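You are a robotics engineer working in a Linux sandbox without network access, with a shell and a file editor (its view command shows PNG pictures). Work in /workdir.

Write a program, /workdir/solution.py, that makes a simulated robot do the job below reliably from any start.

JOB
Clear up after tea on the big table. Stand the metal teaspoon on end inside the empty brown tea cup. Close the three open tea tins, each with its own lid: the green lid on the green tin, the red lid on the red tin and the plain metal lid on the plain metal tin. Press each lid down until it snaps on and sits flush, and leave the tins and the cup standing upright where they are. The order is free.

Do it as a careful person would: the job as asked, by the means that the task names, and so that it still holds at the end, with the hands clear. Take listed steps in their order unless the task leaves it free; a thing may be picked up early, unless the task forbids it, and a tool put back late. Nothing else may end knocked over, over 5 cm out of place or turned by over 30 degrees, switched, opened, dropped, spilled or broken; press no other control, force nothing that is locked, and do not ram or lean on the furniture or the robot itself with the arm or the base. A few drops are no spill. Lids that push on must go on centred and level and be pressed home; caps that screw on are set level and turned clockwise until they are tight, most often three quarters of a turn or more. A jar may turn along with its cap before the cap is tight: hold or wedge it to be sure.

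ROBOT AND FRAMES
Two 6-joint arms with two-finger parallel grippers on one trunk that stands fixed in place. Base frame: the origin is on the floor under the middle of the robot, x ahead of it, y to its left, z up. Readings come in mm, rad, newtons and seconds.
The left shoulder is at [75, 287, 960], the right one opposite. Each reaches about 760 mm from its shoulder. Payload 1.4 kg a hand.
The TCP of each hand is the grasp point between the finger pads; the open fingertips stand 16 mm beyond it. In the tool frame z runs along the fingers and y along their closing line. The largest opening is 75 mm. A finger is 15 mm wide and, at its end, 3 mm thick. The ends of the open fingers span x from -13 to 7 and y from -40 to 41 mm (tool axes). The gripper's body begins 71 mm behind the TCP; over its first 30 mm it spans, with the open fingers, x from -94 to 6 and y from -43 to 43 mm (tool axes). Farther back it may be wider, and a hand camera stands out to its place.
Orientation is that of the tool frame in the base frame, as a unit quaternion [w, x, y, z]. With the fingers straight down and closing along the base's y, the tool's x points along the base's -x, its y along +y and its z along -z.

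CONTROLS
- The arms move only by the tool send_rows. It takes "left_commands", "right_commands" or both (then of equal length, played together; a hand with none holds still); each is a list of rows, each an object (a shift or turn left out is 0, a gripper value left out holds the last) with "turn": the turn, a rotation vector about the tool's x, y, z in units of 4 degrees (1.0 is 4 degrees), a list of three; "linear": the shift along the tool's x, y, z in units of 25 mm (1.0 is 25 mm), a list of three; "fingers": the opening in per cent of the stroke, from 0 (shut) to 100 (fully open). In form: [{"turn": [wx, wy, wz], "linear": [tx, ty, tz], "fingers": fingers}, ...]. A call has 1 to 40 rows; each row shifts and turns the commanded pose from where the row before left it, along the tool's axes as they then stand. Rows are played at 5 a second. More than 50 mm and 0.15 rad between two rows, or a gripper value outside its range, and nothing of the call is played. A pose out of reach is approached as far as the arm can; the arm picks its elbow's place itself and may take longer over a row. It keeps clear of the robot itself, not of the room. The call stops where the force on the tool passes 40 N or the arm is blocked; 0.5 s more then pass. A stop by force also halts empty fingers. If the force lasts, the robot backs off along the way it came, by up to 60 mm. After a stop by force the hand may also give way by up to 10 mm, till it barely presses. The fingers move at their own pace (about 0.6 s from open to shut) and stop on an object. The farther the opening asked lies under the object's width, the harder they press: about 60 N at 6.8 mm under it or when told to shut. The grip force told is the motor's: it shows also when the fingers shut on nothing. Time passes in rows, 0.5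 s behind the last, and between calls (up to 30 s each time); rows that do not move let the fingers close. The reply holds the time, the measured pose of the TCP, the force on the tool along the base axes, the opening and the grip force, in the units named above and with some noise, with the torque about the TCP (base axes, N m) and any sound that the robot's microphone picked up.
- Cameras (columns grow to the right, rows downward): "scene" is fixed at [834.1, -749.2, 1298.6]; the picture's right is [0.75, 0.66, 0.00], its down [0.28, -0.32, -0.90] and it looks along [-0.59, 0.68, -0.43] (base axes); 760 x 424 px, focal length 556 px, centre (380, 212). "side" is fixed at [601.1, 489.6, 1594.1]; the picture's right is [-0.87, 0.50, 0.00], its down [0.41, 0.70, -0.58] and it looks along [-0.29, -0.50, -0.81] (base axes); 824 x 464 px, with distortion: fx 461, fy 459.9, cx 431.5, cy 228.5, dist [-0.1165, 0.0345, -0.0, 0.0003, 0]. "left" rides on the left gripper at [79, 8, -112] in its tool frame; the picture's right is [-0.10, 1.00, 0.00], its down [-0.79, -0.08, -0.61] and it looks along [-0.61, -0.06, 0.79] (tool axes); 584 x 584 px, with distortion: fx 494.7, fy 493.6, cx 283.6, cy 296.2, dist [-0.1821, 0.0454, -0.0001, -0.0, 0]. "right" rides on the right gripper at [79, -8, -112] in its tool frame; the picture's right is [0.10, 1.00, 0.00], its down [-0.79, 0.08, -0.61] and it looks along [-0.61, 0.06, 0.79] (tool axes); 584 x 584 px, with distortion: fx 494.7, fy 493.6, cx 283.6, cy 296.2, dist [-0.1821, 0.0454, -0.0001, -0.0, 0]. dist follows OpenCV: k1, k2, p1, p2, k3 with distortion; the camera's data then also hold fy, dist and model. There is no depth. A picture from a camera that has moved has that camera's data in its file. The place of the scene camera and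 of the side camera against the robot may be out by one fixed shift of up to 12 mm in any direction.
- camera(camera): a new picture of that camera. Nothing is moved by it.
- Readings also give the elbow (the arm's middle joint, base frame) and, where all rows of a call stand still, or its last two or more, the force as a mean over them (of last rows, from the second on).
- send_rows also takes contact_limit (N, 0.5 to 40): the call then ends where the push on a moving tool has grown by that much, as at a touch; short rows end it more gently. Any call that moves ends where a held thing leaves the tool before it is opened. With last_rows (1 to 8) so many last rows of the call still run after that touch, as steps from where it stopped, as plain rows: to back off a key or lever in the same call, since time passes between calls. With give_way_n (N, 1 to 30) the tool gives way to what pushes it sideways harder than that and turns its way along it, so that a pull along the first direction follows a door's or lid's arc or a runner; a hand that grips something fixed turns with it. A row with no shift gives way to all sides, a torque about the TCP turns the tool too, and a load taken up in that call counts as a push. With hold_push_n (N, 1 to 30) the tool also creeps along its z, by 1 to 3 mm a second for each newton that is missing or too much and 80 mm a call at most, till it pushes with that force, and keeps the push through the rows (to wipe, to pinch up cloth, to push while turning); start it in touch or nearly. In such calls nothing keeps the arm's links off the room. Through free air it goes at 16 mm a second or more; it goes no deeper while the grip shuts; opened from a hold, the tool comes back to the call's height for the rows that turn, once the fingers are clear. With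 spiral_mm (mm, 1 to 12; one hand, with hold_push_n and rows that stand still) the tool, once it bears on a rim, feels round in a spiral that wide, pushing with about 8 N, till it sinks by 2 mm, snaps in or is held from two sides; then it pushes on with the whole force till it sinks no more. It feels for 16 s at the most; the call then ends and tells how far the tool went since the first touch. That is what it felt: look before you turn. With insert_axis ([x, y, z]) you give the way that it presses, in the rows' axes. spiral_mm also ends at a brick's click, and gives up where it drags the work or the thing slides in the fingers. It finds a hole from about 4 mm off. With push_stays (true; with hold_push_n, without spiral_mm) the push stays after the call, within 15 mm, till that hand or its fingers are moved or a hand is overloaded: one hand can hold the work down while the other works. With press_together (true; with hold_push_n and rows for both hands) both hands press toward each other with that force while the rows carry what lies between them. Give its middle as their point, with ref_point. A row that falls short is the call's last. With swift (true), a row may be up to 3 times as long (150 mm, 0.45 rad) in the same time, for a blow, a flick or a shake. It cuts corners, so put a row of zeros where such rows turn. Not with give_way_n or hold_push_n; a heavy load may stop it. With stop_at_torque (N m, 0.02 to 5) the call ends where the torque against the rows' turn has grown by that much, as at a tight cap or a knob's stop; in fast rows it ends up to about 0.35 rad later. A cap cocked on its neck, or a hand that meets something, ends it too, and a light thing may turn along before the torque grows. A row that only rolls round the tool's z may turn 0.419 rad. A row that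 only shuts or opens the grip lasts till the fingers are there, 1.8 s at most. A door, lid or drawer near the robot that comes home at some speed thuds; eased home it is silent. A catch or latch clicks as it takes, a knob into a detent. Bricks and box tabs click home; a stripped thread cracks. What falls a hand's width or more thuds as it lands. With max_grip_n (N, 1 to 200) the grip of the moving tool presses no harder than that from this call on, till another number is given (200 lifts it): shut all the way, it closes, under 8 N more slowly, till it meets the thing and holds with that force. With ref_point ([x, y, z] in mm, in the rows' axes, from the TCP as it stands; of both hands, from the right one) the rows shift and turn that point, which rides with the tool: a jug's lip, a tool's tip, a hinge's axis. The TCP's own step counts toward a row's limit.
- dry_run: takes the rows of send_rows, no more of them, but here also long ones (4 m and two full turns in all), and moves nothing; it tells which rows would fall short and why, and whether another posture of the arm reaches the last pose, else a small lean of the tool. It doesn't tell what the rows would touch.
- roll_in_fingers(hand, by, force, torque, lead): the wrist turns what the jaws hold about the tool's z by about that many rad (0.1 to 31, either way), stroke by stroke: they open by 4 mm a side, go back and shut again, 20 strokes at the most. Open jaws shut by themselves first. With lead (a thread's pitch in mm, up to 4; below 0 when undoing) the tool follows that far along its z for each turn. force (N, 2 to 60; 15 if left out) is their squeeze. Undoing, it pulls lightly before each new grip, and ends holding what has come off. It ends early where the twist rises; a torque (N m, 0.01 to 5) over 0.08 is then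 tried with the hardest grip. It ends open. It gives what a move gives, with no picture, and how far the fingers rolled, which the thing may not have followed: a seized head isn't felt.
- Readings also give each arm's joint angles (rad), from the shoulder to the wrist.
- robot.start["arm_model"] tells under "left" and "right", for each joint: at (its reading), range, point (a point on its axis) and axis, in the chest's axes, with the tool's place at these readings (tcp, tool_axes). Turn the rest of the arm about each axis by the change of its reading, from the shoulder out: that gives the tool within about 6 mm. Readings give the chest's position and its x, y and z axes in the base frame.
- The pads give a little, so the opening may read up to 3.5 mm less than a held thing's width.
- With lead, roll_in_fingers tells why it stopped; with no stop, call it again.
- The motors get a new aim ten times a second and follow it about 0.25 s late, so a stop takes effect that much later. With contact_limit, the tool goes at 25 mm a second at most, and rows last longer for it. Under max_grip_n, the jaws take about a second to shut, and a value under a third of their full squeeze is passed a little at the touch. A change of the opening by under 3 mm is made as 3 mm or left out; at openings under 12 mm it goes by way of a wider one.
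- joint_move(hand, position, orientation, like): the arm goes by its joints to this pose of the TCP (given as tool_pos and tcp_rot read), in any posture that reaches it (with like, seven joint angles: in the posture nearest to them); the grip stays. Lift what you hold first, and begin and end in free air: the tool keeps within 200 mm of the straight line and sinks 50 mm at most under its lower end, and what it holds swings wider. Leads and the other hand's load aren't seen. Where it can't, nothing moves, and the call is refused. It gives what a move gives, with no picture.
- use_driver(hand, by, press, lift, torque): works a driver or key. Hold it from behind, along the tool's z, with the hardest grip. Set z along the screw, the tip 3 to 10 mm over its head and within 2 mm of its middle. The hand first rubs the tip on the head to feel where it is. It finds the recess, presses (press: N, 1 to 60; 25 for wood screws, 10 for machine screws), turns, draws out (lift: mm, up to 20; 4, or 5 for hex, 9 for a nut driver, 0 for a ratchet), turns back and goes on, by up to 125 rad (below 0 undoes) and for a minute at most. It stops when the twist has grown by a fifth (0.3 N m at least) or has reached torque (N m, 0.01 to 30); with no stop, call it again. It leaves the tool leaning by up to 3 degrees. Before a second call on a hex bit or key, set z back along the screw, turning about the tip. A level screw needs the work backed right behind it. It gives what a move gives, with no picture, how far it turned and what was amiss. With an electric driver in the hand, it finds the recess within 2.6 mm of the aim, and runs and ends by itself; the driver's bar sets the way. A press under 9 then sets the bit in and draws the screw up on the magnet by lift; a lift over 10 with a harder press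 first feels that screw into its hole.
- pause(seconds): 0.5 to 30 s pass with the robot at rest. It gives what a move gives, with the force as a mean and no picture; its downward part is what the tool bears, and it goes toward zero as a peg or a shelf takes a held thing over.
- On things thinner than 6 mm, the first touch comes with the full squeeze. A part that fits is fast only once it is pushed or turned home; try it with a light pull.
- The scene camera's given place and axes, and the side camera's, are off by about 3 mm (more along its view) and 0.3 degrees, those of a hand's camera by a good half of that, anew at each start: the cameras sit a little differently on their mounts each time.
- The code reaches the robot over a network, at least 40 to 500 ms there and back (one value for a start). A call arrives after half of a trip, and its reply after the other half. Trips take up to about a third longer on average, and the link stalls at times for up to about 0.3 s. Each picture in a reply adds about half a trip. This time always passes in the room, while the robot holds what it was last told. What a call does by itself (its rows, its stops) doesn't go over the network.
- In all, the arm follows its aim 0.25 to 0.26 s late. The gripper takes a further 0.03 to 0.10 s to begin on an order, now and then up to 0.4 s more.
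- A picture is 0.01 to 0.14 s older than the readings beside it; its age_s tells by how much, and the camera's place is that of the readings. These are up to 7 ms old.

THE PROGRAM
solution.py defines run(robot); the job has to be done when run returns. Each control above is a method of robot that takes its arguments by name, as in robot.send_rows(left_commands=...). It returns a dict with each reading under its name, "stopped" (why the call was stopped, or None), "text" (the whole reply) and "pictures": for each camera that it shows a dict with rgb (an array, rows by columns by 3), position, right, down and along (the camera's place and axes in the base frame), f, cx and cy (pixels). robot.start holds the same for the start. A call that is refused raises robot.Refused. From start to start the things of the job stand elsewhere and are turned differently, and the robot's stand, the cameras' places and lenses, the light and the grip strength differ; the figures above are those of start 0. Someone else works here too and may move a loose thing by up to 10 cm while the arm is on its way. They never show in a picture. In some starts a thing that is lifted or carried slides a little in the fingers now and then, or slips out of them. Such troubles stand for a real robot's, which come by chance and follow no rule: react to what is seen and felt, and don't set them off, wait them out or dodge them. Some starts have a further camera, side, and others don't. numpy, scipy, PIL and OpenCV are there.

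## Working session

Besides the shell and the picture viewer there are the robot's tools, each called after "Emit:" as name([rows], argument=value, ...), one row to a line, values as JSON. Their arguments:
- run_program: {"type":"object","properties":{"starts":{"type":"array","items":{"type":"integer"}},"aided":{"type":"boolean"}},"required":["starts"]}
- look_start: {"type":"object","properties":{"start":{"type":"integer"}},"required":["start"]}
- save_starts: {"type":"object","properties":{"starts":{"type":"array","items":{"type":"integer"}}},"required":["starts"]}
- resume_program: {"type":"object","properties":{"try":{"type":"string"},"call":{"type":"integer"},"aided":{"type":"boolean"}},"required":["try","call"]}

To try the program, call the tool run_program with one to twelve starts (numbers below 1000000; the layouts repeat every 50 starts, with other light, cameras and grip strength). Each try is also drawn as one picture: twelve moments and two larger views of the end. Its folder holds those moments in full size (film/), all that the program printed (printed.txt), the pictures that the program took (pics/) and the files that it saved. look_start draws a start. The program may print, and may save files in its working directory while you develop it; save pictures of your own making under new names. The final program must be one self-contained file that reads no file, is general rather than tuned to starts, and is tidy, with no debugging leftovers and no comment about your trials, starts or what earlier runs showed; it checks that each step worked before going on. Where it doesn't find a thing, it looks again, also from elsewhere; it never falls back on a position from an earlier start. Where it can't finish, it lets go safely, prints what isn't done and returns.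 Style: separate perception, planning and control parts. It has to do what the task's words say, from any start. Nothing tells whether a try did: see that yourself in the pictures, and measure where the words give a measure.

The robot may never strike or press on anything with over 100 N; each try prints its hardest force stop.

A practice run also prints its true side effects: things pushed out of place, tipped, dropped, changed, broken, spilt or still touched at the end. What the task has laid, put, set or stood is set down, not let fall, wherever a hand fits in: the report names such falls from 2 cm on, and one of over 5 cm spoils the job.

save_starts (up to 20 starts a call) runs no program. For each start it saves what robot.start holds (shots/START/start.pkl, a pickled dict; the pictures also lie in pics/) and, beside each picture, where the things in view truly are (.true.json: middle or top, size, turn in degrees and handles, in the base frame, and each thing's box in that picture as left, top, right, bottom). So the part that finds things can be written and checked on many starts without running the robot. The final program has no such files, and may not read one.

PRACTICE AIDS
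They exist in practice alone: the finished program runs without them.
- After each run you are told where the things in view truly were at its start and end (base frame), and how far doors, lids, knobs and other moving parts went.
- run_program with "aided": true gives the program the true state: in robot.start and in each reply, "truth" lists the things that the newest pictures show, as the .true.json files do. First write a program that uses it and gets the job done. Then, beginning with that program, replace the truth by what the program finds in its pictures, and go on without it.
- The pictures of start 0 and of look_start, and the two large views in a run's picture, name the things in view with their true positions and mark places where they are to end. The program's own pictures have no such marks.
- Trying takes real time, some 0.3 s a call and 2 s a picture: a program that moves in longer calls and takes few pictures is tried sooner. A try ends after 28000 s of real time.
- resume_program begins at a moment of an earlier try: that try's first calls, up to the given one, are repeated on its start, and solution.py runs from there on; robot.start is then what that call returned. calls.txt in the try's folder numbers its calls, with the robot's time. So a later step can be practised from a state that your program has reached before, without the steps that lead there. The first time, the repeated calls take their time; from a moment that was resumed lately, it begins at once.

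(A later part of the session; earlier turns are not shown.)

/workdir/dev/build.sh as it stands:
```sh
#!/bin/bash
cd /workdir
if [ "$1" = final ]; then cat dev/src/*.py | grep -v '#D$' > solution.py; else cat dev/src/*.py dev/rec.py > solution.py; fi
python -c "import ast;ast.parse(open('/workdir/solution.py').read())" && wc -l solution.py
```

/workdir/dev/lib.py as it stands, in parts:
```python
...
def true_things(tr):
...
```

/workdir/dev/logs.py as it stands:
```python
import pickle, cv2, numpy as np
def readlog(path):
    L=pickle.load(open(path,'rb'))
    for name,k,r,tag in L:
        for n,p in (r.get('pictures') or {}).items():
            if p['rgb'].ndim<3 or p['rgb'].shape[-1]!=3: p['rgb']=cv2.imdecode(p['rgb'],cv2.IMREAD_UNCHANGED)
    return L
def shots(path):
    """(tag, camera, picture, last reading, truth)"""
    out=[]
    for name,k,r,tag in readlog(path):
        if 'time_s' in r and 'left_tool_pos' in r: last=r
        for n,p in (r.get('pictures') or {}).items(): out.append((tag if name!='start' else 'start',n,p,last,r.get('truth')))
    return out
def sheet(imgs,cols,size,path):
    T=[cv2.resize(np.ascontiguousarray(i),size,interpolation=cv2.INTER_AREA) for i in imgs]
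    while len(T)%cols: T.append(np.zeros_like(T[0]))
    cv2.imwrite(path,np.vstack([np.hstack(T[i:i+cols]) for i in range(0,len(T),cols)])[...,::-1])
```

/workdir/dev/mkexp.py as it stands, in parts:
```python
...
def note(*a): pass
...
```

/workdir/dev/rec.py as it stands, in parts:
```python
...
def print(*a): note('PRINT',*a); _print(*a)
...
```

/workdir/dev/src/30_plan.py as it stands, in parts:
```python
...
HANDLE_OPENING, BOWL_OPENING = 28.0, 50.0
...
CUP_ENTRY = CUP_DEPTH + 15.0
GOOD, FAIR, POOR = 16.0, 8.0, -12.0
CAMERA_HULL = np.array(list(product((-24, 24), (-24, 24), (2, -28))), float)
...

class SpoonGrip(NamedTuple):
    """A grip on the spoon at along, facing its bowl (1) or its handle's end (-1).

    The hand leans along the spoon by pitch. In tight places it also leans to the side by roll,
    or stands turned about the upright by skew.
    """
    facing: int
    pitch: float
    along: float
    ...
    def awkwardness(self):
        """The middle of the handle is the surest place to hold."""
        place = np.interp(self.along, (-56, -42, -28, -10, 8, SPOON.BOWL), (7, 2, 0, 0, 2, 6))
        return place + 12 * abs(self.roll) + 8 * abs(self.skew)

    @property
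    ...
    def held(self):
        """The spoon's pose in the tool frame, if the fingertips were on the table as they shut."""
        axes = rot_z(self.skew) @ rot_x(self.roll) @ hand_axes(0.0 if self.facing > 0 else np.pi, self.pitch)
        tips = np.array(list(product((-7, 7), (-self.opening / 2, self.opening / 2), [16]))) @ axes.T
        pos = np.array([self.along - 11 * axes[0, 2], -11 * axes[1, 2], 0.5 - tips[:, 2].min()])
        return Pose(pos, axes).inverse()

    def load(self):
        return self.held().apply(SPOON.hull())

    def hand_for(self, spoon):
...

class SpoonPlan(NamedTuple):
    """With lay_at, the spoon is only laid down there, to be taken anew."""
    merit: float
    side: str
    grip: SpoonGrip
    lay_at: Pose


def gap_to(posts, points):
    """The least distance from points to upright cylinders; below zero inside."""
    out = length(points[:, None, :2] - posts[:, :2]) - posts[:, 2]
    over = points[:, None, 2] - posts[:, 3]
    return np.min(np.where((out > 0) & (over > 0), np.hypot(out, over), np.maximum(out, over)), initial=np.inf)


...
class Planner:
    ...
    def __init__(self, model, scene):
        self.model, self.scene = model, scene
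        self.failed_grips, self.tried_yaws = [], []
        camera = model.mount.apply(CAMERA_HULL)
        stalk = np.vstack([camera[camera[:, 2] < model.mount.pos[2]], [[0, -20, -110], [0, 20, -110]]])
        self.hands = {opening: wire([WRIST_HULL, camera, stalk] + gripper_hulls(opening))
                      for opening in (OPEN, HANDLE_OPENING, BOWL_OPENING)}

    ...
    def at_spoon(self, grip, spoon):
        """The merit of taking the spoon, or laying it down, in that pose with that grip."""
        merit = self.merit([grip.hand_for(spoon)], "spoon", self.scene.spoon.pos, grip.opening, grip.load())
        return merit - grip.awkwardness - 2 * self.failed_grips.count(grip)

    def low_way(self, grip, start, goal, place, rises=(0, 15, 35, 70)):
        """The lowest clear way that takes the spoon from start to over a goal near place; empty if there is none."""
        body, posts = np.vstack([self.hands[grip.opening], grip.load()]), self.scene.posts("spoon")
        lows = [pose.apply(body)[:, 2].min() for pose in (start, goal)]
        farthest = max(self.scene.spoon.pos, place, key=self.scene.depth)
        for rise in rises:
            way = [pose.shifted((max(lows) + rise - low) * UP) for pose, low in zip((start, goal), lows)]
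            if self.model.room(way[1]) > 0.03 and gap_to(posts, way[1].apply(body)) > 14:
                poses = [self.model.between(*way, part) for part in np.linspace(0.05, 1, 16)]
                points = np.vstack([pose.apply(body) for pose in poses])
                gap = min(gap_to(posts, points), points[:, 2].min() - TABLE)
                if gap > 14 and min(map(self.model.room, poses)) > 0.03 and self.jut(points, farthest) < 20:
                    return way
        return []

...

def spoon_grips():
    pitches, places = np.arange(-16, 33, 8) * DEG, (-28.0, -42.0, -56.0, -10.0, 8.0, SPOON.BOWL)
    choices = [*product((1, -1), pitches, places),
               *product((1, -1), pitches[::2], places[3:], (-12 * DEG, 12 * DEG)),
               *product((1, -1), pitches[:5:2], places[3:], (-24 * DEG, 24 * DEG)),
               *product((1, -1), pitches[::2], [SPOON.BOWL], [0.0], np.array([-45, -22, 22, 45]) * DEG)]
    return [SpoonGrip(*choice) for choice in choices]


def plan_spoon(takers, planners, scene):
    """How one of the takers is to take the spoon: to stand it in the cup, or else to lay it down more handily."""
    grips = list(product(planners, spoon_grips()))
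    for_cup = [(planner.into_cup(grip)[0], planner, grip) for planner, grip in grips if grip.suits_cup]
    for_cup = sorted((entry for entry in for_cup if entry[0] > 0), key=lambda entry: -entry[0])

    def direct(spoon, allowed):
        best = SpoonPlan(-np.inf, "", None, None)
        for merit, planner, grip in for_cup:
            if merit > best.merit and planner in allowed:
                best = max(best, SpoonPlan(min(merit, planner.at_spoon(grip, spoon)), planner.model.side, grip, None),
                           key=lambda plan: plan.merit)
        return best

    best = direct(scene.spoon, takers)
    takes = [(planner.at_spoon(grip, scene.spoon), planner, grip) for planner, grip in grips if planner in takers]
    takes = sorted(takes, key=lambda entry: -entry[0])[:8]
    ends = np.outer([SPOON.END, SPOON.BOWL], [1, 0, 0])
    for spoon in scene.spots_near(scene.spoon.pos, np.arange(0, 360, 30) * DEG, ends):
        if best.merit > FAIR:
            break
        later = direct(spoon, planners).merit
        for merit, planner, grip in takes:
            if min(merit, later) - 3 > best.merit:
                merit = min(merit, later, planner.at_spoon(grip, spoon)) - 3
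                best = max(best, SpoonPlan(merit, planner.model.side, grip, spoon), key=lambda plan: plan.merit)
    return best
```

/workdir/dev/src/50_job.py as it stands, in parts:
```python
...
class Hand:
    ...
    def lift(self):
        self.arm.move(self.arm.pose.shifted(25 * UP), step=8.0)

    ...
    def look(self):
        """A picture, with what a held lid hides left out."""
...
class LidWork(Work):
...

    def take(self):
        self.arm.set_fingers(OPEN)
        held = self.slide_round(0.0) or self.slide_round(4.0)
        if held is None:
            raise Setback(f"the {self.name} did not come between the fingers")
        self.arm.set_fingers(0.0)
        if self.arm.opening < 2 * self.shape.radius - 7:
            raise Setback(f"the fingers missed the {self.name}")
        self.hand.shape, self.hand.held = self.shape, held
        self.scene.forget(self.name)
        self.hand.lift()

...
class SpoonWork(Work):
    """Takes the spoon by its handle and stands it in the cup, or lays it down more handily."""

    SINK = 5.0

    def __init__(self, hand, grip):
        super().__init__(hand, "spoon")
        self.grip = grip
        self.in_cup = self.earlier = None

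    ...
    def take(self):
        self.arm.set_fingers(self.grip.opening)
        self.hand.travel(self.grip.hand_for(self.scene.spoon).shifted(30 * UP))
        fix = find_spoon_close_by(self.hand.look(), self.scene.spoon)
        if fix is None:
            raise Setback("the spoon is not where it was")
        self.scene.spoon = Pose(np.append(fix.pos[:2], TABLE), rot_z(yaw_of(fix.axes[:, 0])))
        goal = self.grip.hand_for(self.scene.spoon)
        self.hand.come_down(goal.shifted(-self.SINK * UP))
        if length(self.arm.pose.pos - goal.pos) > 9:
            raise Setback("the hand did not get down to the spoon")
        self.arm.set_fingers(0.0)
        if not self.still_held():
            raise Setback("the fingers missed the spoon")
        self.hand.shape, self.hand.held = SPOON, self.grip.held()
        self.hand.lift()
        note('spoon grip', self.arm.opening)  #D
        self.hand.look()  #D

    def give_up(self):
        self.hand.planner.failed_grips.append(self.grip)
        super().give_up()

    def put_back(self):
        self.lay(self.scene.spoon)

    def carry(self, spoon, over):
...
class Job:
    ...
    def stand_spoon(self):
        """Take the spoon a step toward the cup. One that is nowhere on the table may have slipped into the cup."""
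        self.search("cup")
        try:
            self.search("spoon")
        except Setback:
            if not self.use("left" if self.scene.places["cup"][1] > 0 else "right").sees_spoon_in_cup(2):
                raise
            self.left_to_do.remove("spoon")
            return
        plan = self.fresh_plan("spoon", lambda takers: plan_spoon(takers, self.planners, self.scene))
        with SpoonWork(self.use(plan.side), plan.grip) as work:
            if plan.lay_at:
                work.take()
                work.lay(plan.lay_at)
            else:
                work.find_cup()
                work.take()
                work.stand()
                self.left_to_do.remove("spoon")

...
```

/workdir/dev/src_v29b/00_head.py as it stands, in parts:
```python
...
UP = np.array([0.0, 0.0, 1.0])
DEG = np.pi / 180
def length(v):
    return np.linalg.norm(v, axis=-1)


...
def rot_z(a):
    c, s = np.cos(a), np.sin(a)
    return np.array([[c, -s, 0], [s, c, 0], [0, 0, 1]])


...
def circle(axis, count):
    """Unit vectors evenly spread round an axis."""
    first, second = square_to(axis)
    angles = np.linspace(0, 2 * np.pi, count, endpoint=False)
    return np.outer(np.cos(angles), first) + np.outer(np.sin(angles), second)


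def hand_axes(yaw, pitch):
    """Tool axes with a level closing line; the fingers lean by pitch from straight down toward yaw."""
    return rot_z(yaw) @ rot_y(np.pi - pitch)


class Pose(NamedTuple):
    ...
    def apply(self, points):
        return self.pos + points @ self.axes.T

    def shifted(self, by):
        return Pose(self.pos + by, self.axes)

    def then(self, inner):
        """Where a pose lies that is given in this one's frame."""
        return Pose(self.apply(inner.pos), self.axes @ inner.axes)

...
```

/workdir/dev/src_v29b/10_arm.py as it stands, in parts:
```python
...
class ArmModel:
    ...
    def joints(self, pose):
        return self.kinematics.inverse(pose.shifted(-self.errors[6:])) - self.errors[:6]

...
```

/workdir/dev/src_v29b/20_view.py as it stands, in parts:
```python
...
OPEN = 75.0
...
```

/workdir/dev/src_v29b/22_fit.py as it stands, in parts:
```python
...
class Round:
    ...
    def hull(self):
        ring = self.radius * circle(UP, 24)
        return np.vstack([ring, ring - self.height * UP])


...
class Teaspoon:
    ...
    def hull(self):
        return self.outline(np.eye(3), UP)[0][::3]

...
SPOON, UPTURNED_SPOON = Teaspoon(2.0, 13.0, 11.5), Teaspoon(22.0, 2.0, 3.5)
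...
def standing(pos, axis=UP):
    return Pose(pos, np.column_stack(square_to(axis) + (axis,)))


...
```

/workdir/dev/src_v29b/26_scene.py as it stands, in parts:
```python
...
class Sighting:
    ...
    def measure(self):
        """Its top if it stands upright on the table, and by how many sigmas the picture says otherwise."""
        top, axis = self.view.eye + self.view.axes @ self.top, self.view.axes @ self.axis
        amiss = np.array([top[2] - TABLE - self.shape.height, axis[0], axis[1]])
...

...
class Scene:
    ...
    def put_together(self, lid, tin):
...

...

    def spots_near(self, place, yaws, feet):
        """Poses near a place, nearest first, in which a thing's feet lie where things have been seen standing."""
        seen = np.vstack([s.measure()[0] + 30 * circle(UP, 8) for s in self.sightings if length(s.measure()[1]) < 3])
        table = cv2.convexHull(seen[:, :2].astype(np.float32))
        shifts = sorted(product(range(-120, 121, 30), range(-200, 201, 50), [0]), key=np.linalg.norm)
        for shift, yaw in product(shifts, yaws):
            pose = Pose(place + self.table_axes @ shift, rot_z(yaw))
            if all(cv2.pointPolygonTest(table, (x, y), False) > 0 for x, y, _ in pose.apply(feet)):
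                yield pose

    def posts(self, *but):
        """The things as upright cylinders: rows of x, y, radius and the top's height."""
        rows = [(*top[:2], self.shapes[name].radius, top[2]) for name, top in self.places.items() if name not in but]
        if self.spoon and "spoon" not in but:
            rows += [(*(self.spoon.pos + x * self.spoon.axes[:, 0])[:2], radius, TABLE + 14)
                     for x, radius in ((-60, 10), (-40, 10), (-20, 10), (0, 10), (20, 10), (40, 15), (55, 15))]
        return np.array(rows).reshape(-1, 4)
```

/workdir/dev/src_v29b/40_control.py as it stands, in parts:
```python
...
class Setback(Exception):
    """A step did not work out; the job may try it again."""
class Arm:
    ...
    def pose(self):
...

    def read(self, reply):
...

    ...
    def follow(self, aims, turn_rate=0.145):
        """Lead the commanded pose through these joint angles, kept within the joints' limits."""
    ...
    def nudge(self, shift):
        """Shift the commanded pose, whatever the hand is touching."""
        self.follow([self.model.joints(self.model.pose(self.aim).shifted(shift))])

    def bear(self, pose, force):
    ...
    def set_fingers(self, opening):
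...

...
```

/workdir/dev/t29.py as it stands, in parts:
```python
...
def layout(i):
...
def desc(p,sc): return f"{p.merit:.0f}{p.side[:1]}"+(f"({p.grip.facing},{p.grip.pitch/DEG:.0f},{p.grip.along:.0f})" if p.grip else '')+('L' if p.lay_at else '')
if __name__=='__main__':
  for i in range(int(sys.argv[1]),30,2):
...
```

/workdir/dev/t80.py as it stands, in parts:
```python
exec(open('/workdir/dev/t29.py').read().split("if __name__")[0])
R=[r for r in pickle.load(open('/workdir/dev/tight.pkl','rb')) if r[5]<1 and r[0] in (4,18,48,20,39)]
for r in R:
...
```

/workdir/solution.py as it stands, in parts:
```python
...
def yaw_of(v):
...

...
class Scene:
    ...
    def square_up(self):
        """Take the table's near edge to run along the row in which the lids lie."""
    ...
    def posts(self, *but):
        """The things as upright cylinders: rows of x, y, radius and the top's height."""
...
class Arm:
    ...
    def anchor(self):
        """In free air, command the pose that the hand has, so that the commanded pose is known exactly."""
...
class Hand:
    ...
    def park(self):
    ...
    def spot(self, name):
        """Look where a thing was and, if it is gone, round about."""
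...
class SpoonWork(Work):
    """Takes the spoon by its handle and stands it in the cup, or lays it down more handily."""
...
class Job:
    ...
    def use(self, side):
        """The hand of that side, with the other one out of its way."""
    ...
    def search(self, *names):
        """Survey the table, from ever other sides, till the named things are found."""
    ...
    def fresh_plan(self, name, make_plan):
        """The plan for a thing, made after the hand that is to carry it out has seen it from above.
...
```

Emit:
run_program(starts=[41,36,13], aided=true)

```text
start 41: the program ran to its end; ended at 281 s after 159 calls; force stops 0; side effects: none; picture: runs/047_start41/film.png
truly, at the start (base frame, mm): tea caddy middle [595.0, -314.0, 794.0], turned 168.0 degrees; tea caddy middle [564.0, 58.0, 794.0], turned 73.0 degrees; tea tin middle [587.0, -82.0, 805.0], turned 53.0 degrees; teaspoon middle [409.0, -32.0, 747.0], turned 116.0 degrees; brown tea cup middle [471.0, 261.0, 779.0], turned 155.0 degrees; tea caddy lid middle [450.0, 90.0, 754.0], turned 90.0 degrees; tea caddy lid middle [450.0, -290.0, 754.0], turned 90.0 degrees; tea tin lid middle [440.0, -170.0, 754.0], turned 90.0 degrees
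truly, at the end (base frame, mm): tea caddy middle [595.0, -314.0, 794.0], turned 168.0 degrees; tea caddy middle [564.0, 58.0, 794.0], turned 73.0 degrees; tea tin middle [587.0, -82.0, 805.0], turned 53.0 degrees; teaspoon middle [455.0, -44.0, 747.0], turned 113.0 degrees; brown tea cup middle [471.0, 261.0, 779.0], turned 155.0 degrees; tea caddy lid middle [450.0, -290.0, 754.0], turned 90.0 degrees; tea tin lid middle [426.0, -179.0, 754.0], turned 95.0 degrees; kitchen timer start key middle [466.0, 809.0, 930.0], slid to -0.0 (shut 0.0, open 3.0); kitchen timer middle [500.0, 785.0, 915.0], turned -180.0 degrees; kitchen timer seconds key middle [500.0, 809.0, 930.0], slid to -0.0 (shut 0.0, open 3.0)
truly, parts that move: coffee mill crank turns from 0 (shut) to 360 (open) degrees: -0 at the start, -0 to -0 on the way, -0 at the end; coffee mill drawer slides from 0 (shut) to 70 (open) mm: -0 at the start, -0 to -0 on the way, -0 at the end; pickle press screw turns from 0 (shut) to 2160 (open) degrees: 0 at the start, 0 to 0 on the way, 0 at the end; pickle press spindle slides from 0 (shut) to 121 (open) mm: 0 at the start, 0 to 0 on the way, 0 at the end; pickle press plate slides from 0 (shut) to 25 (open) mm: -0 at the start, -0 to -0 on the way, -0 at the end; kitchen timer start key slides from 0 (shut) to 3 (open) mm: -0 at the start, -0 to -0 on the way, -0 at the end; kitchen timer seconds key slides from 0 (shut) to 3 (open) mm: -0 at the start, -0 to -0 on the way, -0 at the end; takoyaki griddle switch turns from 0 (shut) to 20 (open) degrees: -0 at the start, -0 to -0 on the way, -0 at the end
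skew 45 stopped in row 6 (left hand): the held thing left the tool; the commanded pose is now the measured one
skew -22 the spoon is not where it was
skew -45 laid off by [-13. -13.   0.] -30 
skew 22 laid off by [ 4.  3. -0.] 6 
skew 45 laid off by [-10.  15.  -0.] 25 
skew -45 laid off by [-19. -17.   0.] -34

start 36: the program ran to its end; ended at 249 s after 136 calls; force stops 0; side effects: none; picture: runs/047_start36/film.png
truly, at the start (base frame, mm): tea caddy middle [518.0, -279.0, 794.0], turned 31.0 degrees; tea caddy middle [529.0, 66.0, 794.0], turned -111.0 degrees; tea tin middle [529.0, -161.0, 805.0], turned -7.0 degrees; teaspoon middle [373.0, -11.0, 747.0], turned 148.0 degrees; brown tea cup middle [399.0, 287.0, 779.0], turned -73.0 degrees; tea caddy lid middle [400.0, 140.0, 754.0], turned 90.0 degrees; tea tin lid middle [390.0, -120.0, 754.0], turned 90.0 degrees; tea caddy lid middle [400.0, -240.0, 754.0], turned 90.0 degrees
truly, at the end (base frame, mm): tea caddy middle [518.0, -279.0, 794.0], turned 31.0 degrees; tea caddy middle [529.0, 66.0, 794.0], turned -111.0 degrees; tea tin middle [529.0, -161.0, 805.0], turned -7.0 degrees; teaspoon middle [412.0, -15.0, 747.0], turned 114.0 degrees; brown tea cup middle [399.0, 287.0, 779.0], turned -73.0 degrees; tea caddy lid middle [400.0, -240.0, 754.0], turned 90.0 degrees; tea caddy lid middle [400.0, 140.0, 754.0], turned 90.0 degrees; tea tin lid middle [390.0, -120.0, 754.0], turned 90.0 degrees; takoyaki griddle switch middle [611.0, -340.0, 770.0], turned to -0.0 degrees (shut 0.0, open 20.0); pickle press screw middle [680.0, 571.0, 980.0], turned to 0.0 degrees (shut 0.0, open 2160.0); pickle press spindle middle [680.0, 580.0, 947.0], slid to 0.0 (shut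 0.0, open 121.0)
truly, parts that move: takoyaki griddle switch turns from 0 (shut) to 20 (open) degrees: -0 at the start, -0 to -0 on the way, -0 at the end; coffee mill crank turns from 0 (shut) to 360 (open) degrees: -0 at the start, -0 to -0 on the way, -0 at the end; coffee mill drawer slides from 0 (shut) to 70 (open) mm: -0 at the start, -0 to -0 on the way, -0 at the end; pickle press screw turns from 0 (shut) to 2160 (open) degrees: 0 at the start, 0 to 0 on the way, 0 at the end; pickle press spindle slides from 0 (shut) to 121 (open) mm: 0 at the start, 0 to 0 on the way, 0 at the end; pickle press plate slides from 0 (shut) to 25 (open) mm: -0 at the start, -0 to -0 on the way, -0 at the end
skew 45 no way to get at the spoon
skew -22 laid off by [-8. -3.  0.] -9 
skew -45 no way to get at the spoon
skew 22 stopped in row 6 (right hand): the held thing left the tool; the commanded pose is now the measured one
skew 45 laid off by [ 3. 28.  0.] 36 
skew -45 laid off by [-17. -33.  -0.] -41

start 13: the program ran to its end; ended at 41 s after 22 calls; force stops 0; side effects: none; picture: runs/047_start13/film.png
truly, at the start (base frame, mm): tea caddy middle [558.0, -209.0, 794.0], turned -165.0 degrees; tea caddy middle [533.0, 86.0, 794.0], turned 125.0 degrees; tea tin middle [539.0, -72.0, 805.0], turned 98.0 degrees; teaspoon middle [377.0, 14.0, 747.0], turned -5.0 degrees; brown tea cup middle [487.0, 245.0, 779.0], turned -20.0 degrees; tea caddy lid middle [400.0, 140.0, 754.0], turned 90.0 degrees; tea tin lid middle [390.0, -120.0, 754.0], turned 90.0 degrees; tea caddy lid middle [400.0, -240.0, 754.0], turned 90.0 degrees
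truly, at the end (base frame, mm): tea caddy middle [558.0, -209.0, 794.0], turned -165.0 degrees; tea caddy middle [533.0, 86.0, 794.0], turned 125.0 degrees; tea tin middle [539.0, -72.0, 805.0], turned 98.0 degrees; teaspoon middle [377.0, 14.0, 747.0], turned -5.0 degrees; brown tea cup middle [487.0, 245.0, 779.0], turned -20.0 degrees; tea caddy lid middle [400.0, -240.0, 754.0], turned 90.0 degrees; tea caddy lid middle [400.0, 140.0, 754.0], turned 90.0 degrees; tea tin lid middle [390.0, -120.0, 754.0], turned 90.0 degrees; takoyaki griddle switch middle [611.0, -340.0, 770.0], turned to -0.0 degrees (shut 0.0, open 20.0); pickle press screw middle [680.0, 571.0, 980.0], turned to 0.0 degrees (shut 0.0, open 2160.0); kitchen timer middle [450.0, 835.0, 915.0], turned -180.0 degrees; pickle press spindle middle [680.0, 580.0, 947.0], slid to 0.0 (shut 0.0, open 121.0); kitchen timer start key middle [416.0, 859.0, 930.0], slid to -0.0 (shut 0.0, open 3.0)
truly, parts that move: coffee mill crank turns from 0 (shut) to 360 (open) degrees: -0 at the start, -0 to -0 on the way, -0 at the end; coffee mill drawer slides from 0 (shut) to 70 (open) mm: -0 at the start, -0 to -0 on the way, -0 at the end; pickle press screw turns from 0 (shut) to 2160 (open) degrees: 0 at the start, 0 to 0 on the way, 0 at the end; pickle press spindle slides from 0 (shut) to 121 (open) mm: 0 at the start, 0 to 0 on the way, 0 at the end; pickle press plate slides from 0 (shut) to 25 (open) mm: -0 at the start, -0 to -0 on the way, -0 at the end; kitchen timer start key slides from 0 (shut) to 3 (open) mm: -0 at the start, -0 to -0 on the way, -0 at the end; takoyaki griddle switch turns from 0 (shut) to 20 (open) degrees: -0 at the start, -0 to -0 on the way, -0 at the end
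skew 45 no way to get at the spoon
skew -22 no way to get at the spoon
skew -45 no way to get at the spoon
skew 22 no way to get at the spoon
skew 45 no way to get at the spoon
skew -45 no way to get at the spoon
```

```bash
cd /workdir && grep -h "plan spoon\|spoon close\|spoon grip\|PRINT\|LOST\|!!\|carry" runs/047_start41/notes.txt runs/047_start36/notes.txt | sed 's/SpoonGrip//; s/\([0-9]\.[0-9][0-9]\)[0-9]*/\1/g' | cut -c1-200; cat > /tmp/c.py <<'EOF'
exec(open('/workdir/dev/lib.py').read())
for run in ('runs/047_start41','runs/047_start36'):
    L=readlog(run+'/log.pkl'); last={}
    for i,(name,k,r,_) in enumerate(L):
        if name!='camera': continue
        for n,t in true_things(r.get('truth') or []).items():
            c=np.r_[t['centre'],t['yaw']]
            if n in ('spoon','metal lid') and (n not in last or length(c-last[n])>2): print(run[-7:],i,n,c)
            last[n]=c
EOF
python /tmp/c.py
```

```text
[25] plan spoon left -4.28 ((facing=-1, pitch=0.27, along=47.5, roll=0.0, skew=0.78), (array([463.9, -90.6, 740.1]), 146.01))
[28]   spoon close [ 1.6  0.1 -0. ] 0.63 0.50
[36] !! stopped in row 6 (left hand): the held thing left the tool; the commanded pose is now the measured one None
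[37] LOST spoon
[40] PRINT skew 45 stopped in row 6 (left hand): the held thing left the tool; the commanded pose is now the measured one
[62] plan spoon left -1.07 ((facing=-1, pitch=0.0, along=47.5, roll=0.0, skew=-0.38), (array([478. , -23.2, 739.9]), 175.91))
[65]   spoon close [9.  0.6 0. ] 0.09 0.46
[69] PRINT skew -22 the spoon is not where it was
[71] plan spoon left -4.28 ((facing=-1, pitch=0.27, along=47.5, roll=0.0, skew=-0.78), (array([459.3, -40.8, 740. ]), 175.93))
[74]   spoon close [-3.2 -6.  -0. ] 0.54 0.59
[82] spoon grip 27.70
[83] carry low [0. 0. 0.]
[92] PRINT skew -45 laid off by [-13. -13.   0.] -30 
[94] plan spoon left -1.62 ((facing=-1, pitch=0.0, along=47.5, roll=0.0, skew=0.38), (array([444.4, -55.9, 740. ]), 115.40))
[97]   spoon close [0.5 1.  0.3] 0.71 1.00
[105] spoon grip 28.50
[106] carry low [0. 0. 0.]
[114] PRINT skew 22 laid off by [ 4.  3. -0.] 6 
[116] plan spoon left -6.03 ((facing=-1, pitch=0.55, along=47.5, roll=0.0, skew=0.78), (array([450.5, -49.1, 740. ]), 151.62))
[119]   spoon close [10.8 -3.9  0.4] 0.59 0.53
[127] spoon grip 8.40
[128] carry low [0. 0. 0.]
[136] PRINT skew 45 laid off by [-10.  15.  -0.] 25 
[138] plan spoon left -5.19 ((facing=-1, pitch=0.0, along=47.5, roll=0.0, skew=-0.78), (array([470.4, -33.5, 740.1]), 146.88))
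[141]   spoon close [-4.2 -7.9 -0.4] 0.57 0.51
[148] spoon grip 27.70
[149] carry low [0. 0. 0.]
[158] PRINT skew -45 laid off by [-19. -17.   0.] -34 
[22] PRINT skew 45 no way to get at the spoon
[25] plan spoon left -1.07 ((facing=-1, pitch=0.0, along=47.5, roll=0.0, skew=-0.38), (array([403.8,  -8.9, 740. ]), 117.96))
[28]   spoon close [ 1.  -0.5 -0. ] 0.65 0.74
[33] spoon grip 28.10
[34] carry low [0. 0. 0.]
[43] PRINT skew -22 laid off by [-8. -3.  0.] -9 
[43] PRINT skew -45 no way to get at the spoon
[48] plan spoon right -9.84 ((facing=-1, pitch=-0.27, along=47.5, roll=0.0, skew=0.38), (array([422.7, -62.6, 740. ]), 138.97))
[51]   spoon close [ 1.5 -0.4  0.2] 0.79 0.79
[57] !! stopped in row 6 (right hand): the held thing left the tool; the commanded pose is now the measured one None
[58] LOST spoon
[61] PRINT skew 22 stopped in row 6 (right hand): the held thing left the tool; the commanded pose is now the measured one
[84] plan spoon left -4.47 ((facing=-1, pitch=0.27, along=47.5, roll=0.0, skew=0.78), (array([428.1,  -7.7, 739.9]), 148.08))
[87]   spoon close [ 8.4 -1.8 -0.1] 0.69 0.49
[95] spoon grip 27.30
[96] carry low [0. 0. 0.]
[106] PRINT skew 45 laid off by [ 3. 28.  0.] 36 
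[112] plan spoon left -8.98 ((facing=-1, pitch=0.55, along=47.5, roll=0.0, skew=-0.78), (array([430. ,  19.9, 740.1]), 154.17))
[115]   spoon close [ 1.9 -1.3 -0.5] 0.60 0.81
[123] spoon grip 26.20
[124] carry low [0. 0. 0.]
[135] PRINT skew -45 laid off by [-17. -33.  -0.] -41 
start41 6 spoon [409. -32. 747. 116.]
start41 6 metal lid [ 440. -170.  754.   90.]
start41 43 spoon [423. -14. 747. 146.]
start41 65 spoon [462. -84. 747. 148.]
start41 83 spoon [437. -95. 766. 120.]
start41 83 metal lid [ 426. -179.  754.   95.]
start41 92 spoon [450. -47. 747. 146.]
start41 106 spoon [451. -41. 765. 151.]
start41 114 spoon [454. -43. 747. 122.]
start41 128 spoon [468. -24. 771. 147.]
start41 136 spoon [442. -28. 747. 179.]
start41 149 spoon [430. -59. 764. 141.]
start41 158 spoon [455. -44. 747. 113.]
start36 6 spoon [373. -11. 747. 148.]
start36 6 metal lid [ 390. -120.  754.   90.]
start36 34 spoon [369. -17. 768. 140.]
start36 43 spoon [394. -14. 747. 109.]
start36 65 spoon [397.  -9. 747. 119.]
start36 96 spoon [412.  17. 764. 153.]
start36 106 spoon [ 430.   17.  747. -176.]
start36 124 spoon [436. -27. 768. 145.]
start36 133 spoon [412. -15. 747. 114.]
```

```bash
cd /workdir && python - <<'EOF'
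p='dev/src/30_plan.py'; s=open(p).read()
s=s.replace('''        return place + 12 * abs(self.roll) + 8 * abs(self.skew)
''','''        return place + 12 * abs(self.roll) + 15 * abs(self.skew)

    @property
    def squared(self):
        """The grip once the fingers have shut, which turns the spoon square to them."""
        return self._replace(skew=0.0)
''')
s=s.replace('''        return self.held().apply(SPOON.hull())
''','''        return self.squared.held().apply(SPOON.hull())
''')
s=s.replace('np.array([-45, -22, 22, 45]) * DEG','np.array([-40, -20, 20, 40]) * DEG')
s=s.replace('''                merit = min(merit, later, planner.at_spoon(grip, spoon)) - 3
''','''                merit = min(merit, later, planner.at_spoon(grip.squared, spoon)) - 3
''')
open(p,'w').write(s)
p='dev/src/50_job.py'; s=open(p).read()
s=s.replace('''        self.hand.shape, self.hand.held = SPOON, self.grip.held()
        self.hand.lift()
''','''        self.grip = self.grip.squared
        self.hand.shape, self.hand.held = SPOON, self.grip.held()
        self.scene.spoon = goal.then(self.hand.held)
        self.hand.lift()
''')
open(p,'w').write(s)
EOF
cat > dev/t81.py <<'EOF'
exec(open('/workdir/dev/t29.py').read().split("if __name__")[0])
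from multiprocessing import Pool
R=[r for r in pickle.load(open('/workdir/dev/tight.pkl','rb')) if r[5]<-2]+[(40,99,np.array([451,-12,740.]),-170*DEG,11,-11)]
def one(r):
    sc,P=layout(r[0])
    for c in ('green','red','metal'): sc.put_together(c+' lid',c+' tin')
    sc.spoon=sp=Pose(r[2],rot_z(r[3])); t=time.time()
    p=plan_spoon(P,P,sc); g=p.grip
    return f"{r[0]} {r[1]} {r[2][:2].round()} yaw {r[3]/DEG:.0f} gap {r[4]:.0f} | was {r[5]-3:.0f} now {p.merit:.0f} clear {p.merit+3+g.awkwardness:.0f} {p.side} f{g.facing} p{g.pitch/DEG:.0f} al{g.along:.0f} roll{g.roll/DEG:.0f} skew{g.skew/DEG:.0f} {time.time()-t:.0f}s"
if __name__=='__main__':
    with Pool(2) as Q: print('\n'.join(Q.map(one,R,1)))
EOF
OMP_NUM_THREADS=1 OPENBLAS_NUM_THREADS=1 timeout 570 python dev/t81.py
```

```text
0 15 [494. -91.] yaw 91 gap 5 | was -6 now -6 clear 4 right f1 p0 al8 roll-24 skew0 7s
3 3 [470.  34.] yaw 178 gap 8 | was -8 now -2 clear 18 right f1 p-16 al48 roll0 skew-40 7s
3 4 [496.  27.] yaw 178 gap 16 | was -9 now -8 clear 6 right f1 p-16 al48 roll0 skew-20 7s
3 12 [506. -66.] yaw 178 gap 27 | was -6 now -6 clear 4 left f-1 p16 al8 roll24 skew0 7s
3 15 [505.  26.] yaw 178 gap 16 | was -13 now -13 clear 1 right f-1 p16 al48 roll-24 skew0 7s
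3 16 [475.  30.] yaw 178 gap 12 | was -6 now -2 clear 12 right f1 p-16 al48 roll0 skew-20 7s
3 21 [470. -81.] yaw 178 gap 12 | was -7 now -7 clear 3 left f-1 p16 al8 roll24 skew0 7s
4 9 [567. -79.] yaw -6 gap 15 | was -21 now -21 clear -15 left f1 p32 al-10 roll-12 skew0 6s
4 12 [561. -69.] yaw -6 gap 24 | was -9 now -9 clear -4 left f1 p32 al-10 roll-12 skew0 6s
4 15 [547. -78.] yaw -6 gap 15 | was -18 now -18 clear -12 left f1 p32 al-10 roll-12 skew0 6s
11 1 [549. -15.] yaw 179 gap 43 | was -6 now -6 clear 3 left f-1 p32 al48 roll0 skew0 5s
11 2 [523. -57.] yaw 179 gap 18 | was -6 now -6 clear 5 left f-1 p32 al48 roll12 skew0 6s
11 6 [515. -66.] yaw 179 gap 9 | was -6 now -6 clear 3 left f-1 p32 al48 roll0 skew0 6s
11 16 [562. -14.] yaw 179 gap 42 | was -9 now -9 clear -4 left f-1 p32 al8 roll0 skew0 5s
11 21 [554.  -8.] yaw 179 gap 36 | was -11 now -11 clear -5 right f-1 p32 al-10 roll-12 skew0 6s
11 24 [549. -70.] yaw 179 gap 7 | was -23 now -21 clear -6 left f1 p-16 al48 roll0 skew20 6s
20 6 [489.  56.] yaw -97 gap 6 | was -8 now -8 clear 2 right f-1 p16 al8 roll24 skew0 8s
28 2 [469. -62.] yaw -176 gap 21 | was -7 now -5 clear 9 left f1 p-16 al48 roll0 skew20 7s
28 14 [469.  -4.] yaw -176 gap 8 | was -5 now -2 clear 12 left f-1 p32 al48 roll0 skew-20 7s
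29 7 [527. -34.] yaw -164 gap 34 | was -6 now -6 clear -3 left f-1 p32 al-10 roll0 skew0 7s
29 20 [529.  24.] yaw -164 gap 8 | was -10 now -10 clear 2 right f-1 p32 al48 roll-12 skew0 7s
30 6 [504.  50.] yaw 175 gap 16 | was -13 now -13 clear -3 left f-1 p16 al8 roll24 skew0 9s
30 12 [522.  49.] yaw 175 gap 15 | was -11 now -11 clear -5 left f-1 p16 al-10 roll12 skew0 9s
33 24 [506. -85.] yaw -164 gap 5 | was -5 now -5 clear 10 right f-1 p32 al48 roll0 skew20 5s
34 17 [513. -75.] yaw 152 gap 6 | was -5 now -5 clear 2 left f-1 p32 al8 roll12 skew0 6s
40 1 [480. -28.] yaw -166 gap 25 | was -8 now -8 clear 1 left f1 p-16 al48 roll0 skew0 7s
40 3 [436. -26.] yaw -166 gap 12 | was -6 now -6 clear -1 left f1 p-16 al8 roll0 skew0 7s
40 12 [457. -94.] yaw -166 gap 14 | was -11 now -11 clear -3 left f1 p-16 al-10 roll24 skew0 7s
40 15 [442. -91.] yaw -166 gap 26 | was -5 now -5 clear 6 left f1 p-16 al48 roll12 skew0 7s
40 18 [454. -88.] yaw -166 gap 20 | was -8 now -8 clear 0 left f1 p-16 al-10 roll24 skew0 7s
48 11 [481. -41.] yaw 17 gap 9 | was -7 now -4 clear 6 left f1 p32 al-56 roll0 skew0 6s
40 99 [451. -12.] yaw -170 gap 11 | was -14 now -14 clear -3 right f-1 p32 al48 roll-12 skew0 7s
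```

```bash
cd /workdir && python - <<'EOF'
p='dev/src/30_plan.py'; s=open(p).read(); old=open('dev/src_v29b/30_plan.py').read()
def part(t,a,b): return t[t.index(a):t.index(b)]
s=s.replace(part(s,'class SpoonGrip','def gap_to'),part(old,'class SpoonGrip','def gap_to'))
s=s[:s.index('def spoon_grips')]+old[old.index('def spoon_grips'):]
s=s.replace('''class SpoonPlan(NamedTuple):
    """With lay_at, the spoon is only laid down there, to be taken anew."""
    merit: float
    side: str
    grip: SpoonGrip
''','''class SpoonPull(NamedTuple):
    """Shut fingertips set on the spoon at along, to draw it over the table. The yaw counts from its length."""
    yaw: float
    pitch: float
    along: float

    opening = 0.0

    def hand_for(self, spoon):
        axes = hand_axes(self.yaw, self.pitch)
        return Pose(spoon.pos, spoon.axes).then(Pose([self.along, 0, 3] - axes @ [4, 0, 16], axes))


class SpoonPlan(NamedTuple):
    """With lay_at, the spoon is only laid down or drawn there, to be taken anew."""
    merit: float
    side: str
    grip: tuple
''')
s=s.replace('for opening in (OPEN, HANDLE_OPENING, BOWL_OPENING)}','for opening in (OPEN, HANDLE_OPENING, BOWL_OPENING, SpoonPull.opening)}')
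s=s.replace('''    def low_way(self''','''    def pull(self, along, goal):
        """The best plan for drawing the spoon to the goal, with the fingertips on it at along."""
        spoon, plans = self.scene.spoon, []
        for yaw, pitch in product(np.arange(0, 360, 15) * DEG, np.array([10, 20, 30]) * DEG):
            pull = SpoonPull(yaw, pitch, along)
            merit = self.merit([pull.hand_for(spoon), pull.hand_for(goal)], "spoon", spoon.pos, pull.opening)
            plans.append(SpoonPlan(merit - 4 * self.failed_grips.count(pull), self.model.side, pull, goal))
        return max(plans, key=merit_of)

    def low_way(self''')
s=s.replace('''def gap_to(posts, points):''','''def merit_of(plan):
    return plan.merit


def gap_to(posts, points):''')
s=s.replace('''def plan_spoon(takers''','''def plan_pull(takers, planners, scene):
    """How one of the takers is to draw the spoon along its length, out to where the fingers fit round it."""
    best = NO_SPOON_PLAN
    for along, distance in product((SPOON.END + 15, SPOON.BOWL), (80, 60, 40)):
        goal = Pose(scene.spoon.pos + np.sign(along) * distance * scene.spoon.axes[:, 0], scene.spoon.axes)
        if next(scene.on_table([goal], np.array([[along, 0, 0]])), None):
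            plan = max((planner.pull(along, goal) for planner in takers), key=merit_of)
            later = max(planner.at_spoon(grip, goal) for planner, grip in product(planners, spoon_grips()))
            best = max(best, plan._replace(merit=min(plan.merit, later)), key=merit_of)
    return best


def plan_spoon(takers''')
s=s.replace('''        best = SpoonPlan(-np.inf, "", None, None)
''','''        best = NO_SPOON_PLAN
''')
s=s.replace('''    lay_at: Pose

''','''    lay_at: Pose


NO_SPOON_PLAN = SpoonPlan(-np.inf, "", None, None)

''')
s=s.replace('''                best = max(best, SpoonPlan(min(merit, planner.at_spoon(grip, spoon)), planner.model.side, grip, None),
                           key=lambda plan: plan.merit)
''','''                merit = min(merit, planner.at_spoon(grip, spoon))
                best = max(best, SpoonPlan(merit, planner.model.side, grip, None), key=merit_of)
''')
s=s.replace('key=lambda plan: plan.merit)','key=merit_of)')
s=s.replace('''    ends = np.outer([SPOON.END, SPOON.BOWL], [1, 0, 0])
''','''    if takes[0][0] < TIGHT:
        pull = plan_pull(takers, planners, scene)
        if pull.merit > takes[0][0] + 3:
            return pull
    ends = np.outer([SPOON.END, SPOON.BOWL], [1, 0, 0])
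''')
s=s.replace('GOOD, FAIR, POOR = 16.0, 8.0, -12.0','GOOD, FAIR, TIGHT, POOR = 16.0, 8.0, 2.0, -12.0')
s=s.replace('''    """How one of the takers is to take the spoon: to stand it in the cup, or else to lay it down more handily."""''','''    """How one of the takers is to take the spoon: to stand it in the cup, or else to make it lie more handily."""''')
open(p,'w').write(s)

p='dev/src/26_scene.py'; s=open(p).read()
a=s.index('    def spots_near'); b=s.index('    def posts')
s=s[:a]+'''    def on_table(self, poses, feet):
        """Those of the poses in which a thing's feet lie where things have been seen standing."""
        seen = np.vstack([s.measure()[0] + 30 * circle(UP, 8) for s in self.sightings if length(s.measure()[1]) < 3])
        table = cv2.convexHull(seen[:, :2].astype(np.float32))
        return [pose for pose in poses
                if all(cv2.pointPolygonTest(table, (x, y), False) > 0 for x, y, _ in pose.apply(feet))]

    def spots_near(self, place, yaws, feet):
        """Poses on the table near a place, nearest first."""
        shifts = sorted(product(range(-120, 121, 30), range(-200, 201, 50), [0]), key=np.linalg.norm)
        poses = [Pose(place + self.table_axes @ shift, rot_z(yaw)) for shift, yaw in product(shifts, yaws)]
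        return self.on_table(poses, feet)

'''+s[b:]
open(p,'w').write(s)
p='dev/src/30_plan.py'; s=open(p).read()
s=s.replace('if next(scene.on_table([goal], np.array([[along, 0, 0]])), None):','if scene.on_table([goal], np.array([[along, 0, 0]])):')
open(p,'w').write(s)

p='dev/src/40_control.py'; s=open(p).read()
s=s.replace('''        """Shift the commanded pose, whatever the hand is touching."""
        self.follow([self.model.joints(self.model.pose(self.aim).shifted(shift))])
''','''        """Shift the commanded pose slowly, whatever the hand is touching."""
        start, parts = self.model.pose(self.aim), np.linspace(0, 1, int(length(shift) / 5) + 2)[1:]
        self.follow([self.model.joints(start.shifted(part * shift)) for part in parts])
''')
open(p,'w').write(s)

p='dev/src/50_job.py'; s=open(p).read()
s=s.replace('''        self.grip = self.grip.squared
''','').replace('''        self.scene.spoon = goal.then(self.hand.held)
''','')
s=s.replace('''    def take(self):
        self.arm.set_fingers(self.grip.opening)
''','''    def reach(self):
        """Bring the fingertips down at the spoon, till they bear lightly."""
        self.arm.set_fingers(self.grip.opening)
''')
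s=s.replace('''            raise Setback("the hand did not get down to the spoon")
''','''            raise Setback("the hand did not get down to the spoon")

    def pull(self, spoon):
        shift = spoon.pos - self.scene.spoon.pos
        self.reach()
        note('pull from', self.arm.pose.pos, self.arm.model.pose(self.arm.aim).pos - self.arm.pose.pos)  #D
        self.hand.look()  #D
        self.arm.nudge(shift)
        note('pull to', shift, self.arm.pose.pos, self.arm.model.pose(self.arm.aim).pos - self.arm.pose.pos)  #D
        self.hand.look()  #D
        self.scene.spoon = spoon
        self.hand.lift()

    def take(self):
        self.reach()
''')
s=s.replace('''            if plan.lay_at:
                work.take()
''','''            if isinstance(plan.grip, SpoonPull):
                work.pull(plan.lay_at)
            elif plan.lay_at:
                work.take()
''')
s=s.replace('"""Takes the spoon by its handle and stands it in the cup, or lays it down more handily."""','"""Takes the spoon by its handle and stands it in the cup, or first makes it lie more handily."""')
open(p,'w').write(s)
p='dev/t81.py'; s=open(p).read()
s=s.replace('''    return f"{r[0]}''','''    if isinstance(g,SpoonPull): return f"{r[0]} {r[1]} {r[2][:2].round()} yaw {r[3]/DEG:.0f} gap {r[4]:.0f} | was {r[5]:.0f} PULL {p.merit:.0f} {p.side} al{g.along:.0f} yaw{g.yaw/DEG:.0f} p{g.pitch/DEG:.0f} by {length(p.lay_at.pos-sp.pos):.0f} {time.time()-t:.0f}s"
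    return f"{r[0]}''').replace(' skew{g.skew/DEG:.0f}','')
open(p,'w').write(s)
EOF
diff dev/src_v29b/30_plan.py dev/src/30_plan.py | grep -c '^[<>]'; grep -n skew dev/src/3*.py dev/src/5*.py; OMP_NUM_THREADS=1 OPENBLAS_NUM_THREADS=1 timeout 570 python dev/t81.py
```

```text
76
0 15 [494. -91.] yaw 91 gap 5 | was -6 now -6 clear 4 right f1 p0 al8 roll-24 9s
3 3 [470.  34.] yaw 178 gap 8 | was -5 PULL 8 left al48 yaw120 p10 by 40 3s
3 4 [496.  27.] yaw 178 gap 16 | was -6 PULL 2 left al48 yaw165 p30 by 80 3s
3 12 [506. -66.] yaw 178 gap 27 | was -6 now -6 clear 4 left f-1 p16 al8 roll24 8s
3 15 [505.  26.] yaw 178 gap 16 | was -10 PULL 2 left al48 yaw210 p30 by 80 4s
3 16 [475.  30.] yaw 178 gap 12 | was -3 PULL 12 left al48 yaw120 p10 by 60 3s
3 21 [470. -81.] yaw 178 gap 12 | was -4 PULL 11 right al48 yaw240 p30 by 60 3s
4 9 [567. -79.] yaw -6 gap 15 | was -18 PULL -12 right al-55 yaw90 p10 by 80 3s
4 12 [561. -69.] yaw -6 gap 24 | was -9 now -9 clear -4 left f1 p32 al-10 roll-12 6s
4 15 [547. -78.] yaw -6 gap 15 | was -15 PULL -6 right al-55 yaw45 p30 by 80 3s
11 1 [549. -15.] yaw 179 gap 43 | was -3 PULL 18 left al48 yaw120 p30 by 80 3s
11 2 [523. -57.] yaw 179 gap 18 | was -3 PULL 15 right al48 yaw240 p10 by 60 3s
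11 6 [515. -66.] yaw 179 gap 9 | was -3 PULL 9 right al48 yaw240 p10 by 40 2s
11 16 [562. -14.] yaw 179 gap 42 | was -6 PULL 16 left al48 yaw135 p30 by 80 3s
11 21 [554.  -8.] yaw 179 gap 36 | was -8 PULL 17 left al48 yaw135 p30 by 80 3s
11 24 [549. -70.] yaw 179 gap 7 | was -20 PULL -8 right al48 yaw225 p20 by 80 3s
20 6 [489.  56.] yaw -97 gap 6 | was -8 now -8 clear 2 right f-1 p16 al8 roll24 10s
28 2 [469. -62.] yaw -176 gap 21 | was -4 PULL 11 right al48 yaw225 p30 by 40 3s
28 14 [469.  -4.] yaw -176 gap 8 | was -2 PULL 17 left al48 yaw75 p20 by 40 3s
29 7 [527. -34.] yaw -164 gap 34 | was -3 PULL 3 left al48 yaw180 p30 by 80 3s
29 20 [529.  24.] yaw -164 gap 8 | was -7 PULL 2 left al48 yaw165 p30 by 80 3s
30 6 [504.  50.] yaw 175 gap 16 | was -13 now -13 clear -3 left f-1 p16 al8 roll24 10s
30 12 [522.  49.] yaw 175 gap 15 | was -11 now -11 clear -5 left f-1 p16 al-10 roll12 10s
33 24 [506. -85.] yaw -164 gap 5 | was -2 PULL 10 left al48 yaw75 p30 by 40 3s
34 17 [513. -75.] yaw 152 gap 6 | was -2 PULL 18 left al48 yaw135 p30 by 60 3s
40 1 [480. -28.] yaw -166 gap 25 | was -5 PULL 2 left al48 yaw195 p30 by 80 4s
40 3 [436. -26.] yaw -166 gap 12 | was -3 PULL 14 left al48 yaw120 p30 by 60 3s
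40 12 [457. -94.] yaw -166 gap 14 | was -11 now -11 clear -3 left f1 p-16 al-10 roll24 8s
40 15 [442. -91.] yaw -166 gap 26 | was -5 now -5 clear 6 left f1 p-16 al48 roll12 9s
40 18 [454. -88.] yaw -166 gap 20 | was -8 now -8 clear 0 left f1 p-16 al-10 roll24 8s
48 11 [481. -41.] yaw 17 gap 9 | was -4 PULL 16 right al-55 yaw60 p30 by 60 3s
40 99 [451. -12.] yaw -170 gap 11 | was -11 PULL 2 left al48 yaw210 p30 by 80 4s
```

```bash
cd /workdir && bash dev/build.sh && cat > dev/pull.py <<'EOF'

def _do(self):
    for hand in self.hands.values():
        hand.arm.anchor()
    self.search("spoon", *self.scene.shapes)
    self.scene.square_up()
    for k in range(7):
        def make(takers):
            sc = self.scene
            plans = [NO_SPOON_PLAN]
            for along, d in product((SPOON.END + 15, SPOON.BOWL), (70, 50)):
                goal = Pose(sc.spoon.pos + np.sign(along) * d * sc.spoon.axes[:, 0], sc.spoon.axes)
                if sc.on_table([goal], np.array([[along, 0, 0]])) and gap_to(sc.posts("spoon"), goal.apply(SPOON.hull())) > 5:
                    for p in takers:
                        plan = p.pull(along, goal)
                        plans.append(plan._replace(merit=min(plan.merit, 8) + d / 70 + 2 * ((along > 0) == k % 2)))
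            return max(plans, key=merit_of)
        try:
            self.search("spoon")
            plan = self.fresh_plan("spoon", make)
            was = self.scene.spoon.pos
            with SpoonWork(self.use(plan.side), plan.grip) as work:
                work.pull(plan.lay_at)
            work.hand.planner.failed_grips.append(plan.grip)
            work.hand.spot("spoon")
            g = plan.grip
            print("pull", plan.side, g.along, round(g.yaw / DEG), round(g.pitch / DEG), "by", round(length(plan.lay_at.pos - was)), "off by", ((self.scene.spoon.pos - plan.lay_at.pos) @ plan.lay_at.axes).round(), round(yaw_of((plan.lay_at.axes.T @ self.scene.spoon.axes)[:, 0]) / DEG), "upturned" if self.scene.spoon.shape is not SPOON else "")
        except Setback as e:
            print("pull", e)
    for hand in self.hands.values():
        hand.park()
Job.do = _do
EOF
cat dev/pull.py >> solution.py
```

```text
1891 solution.py
```

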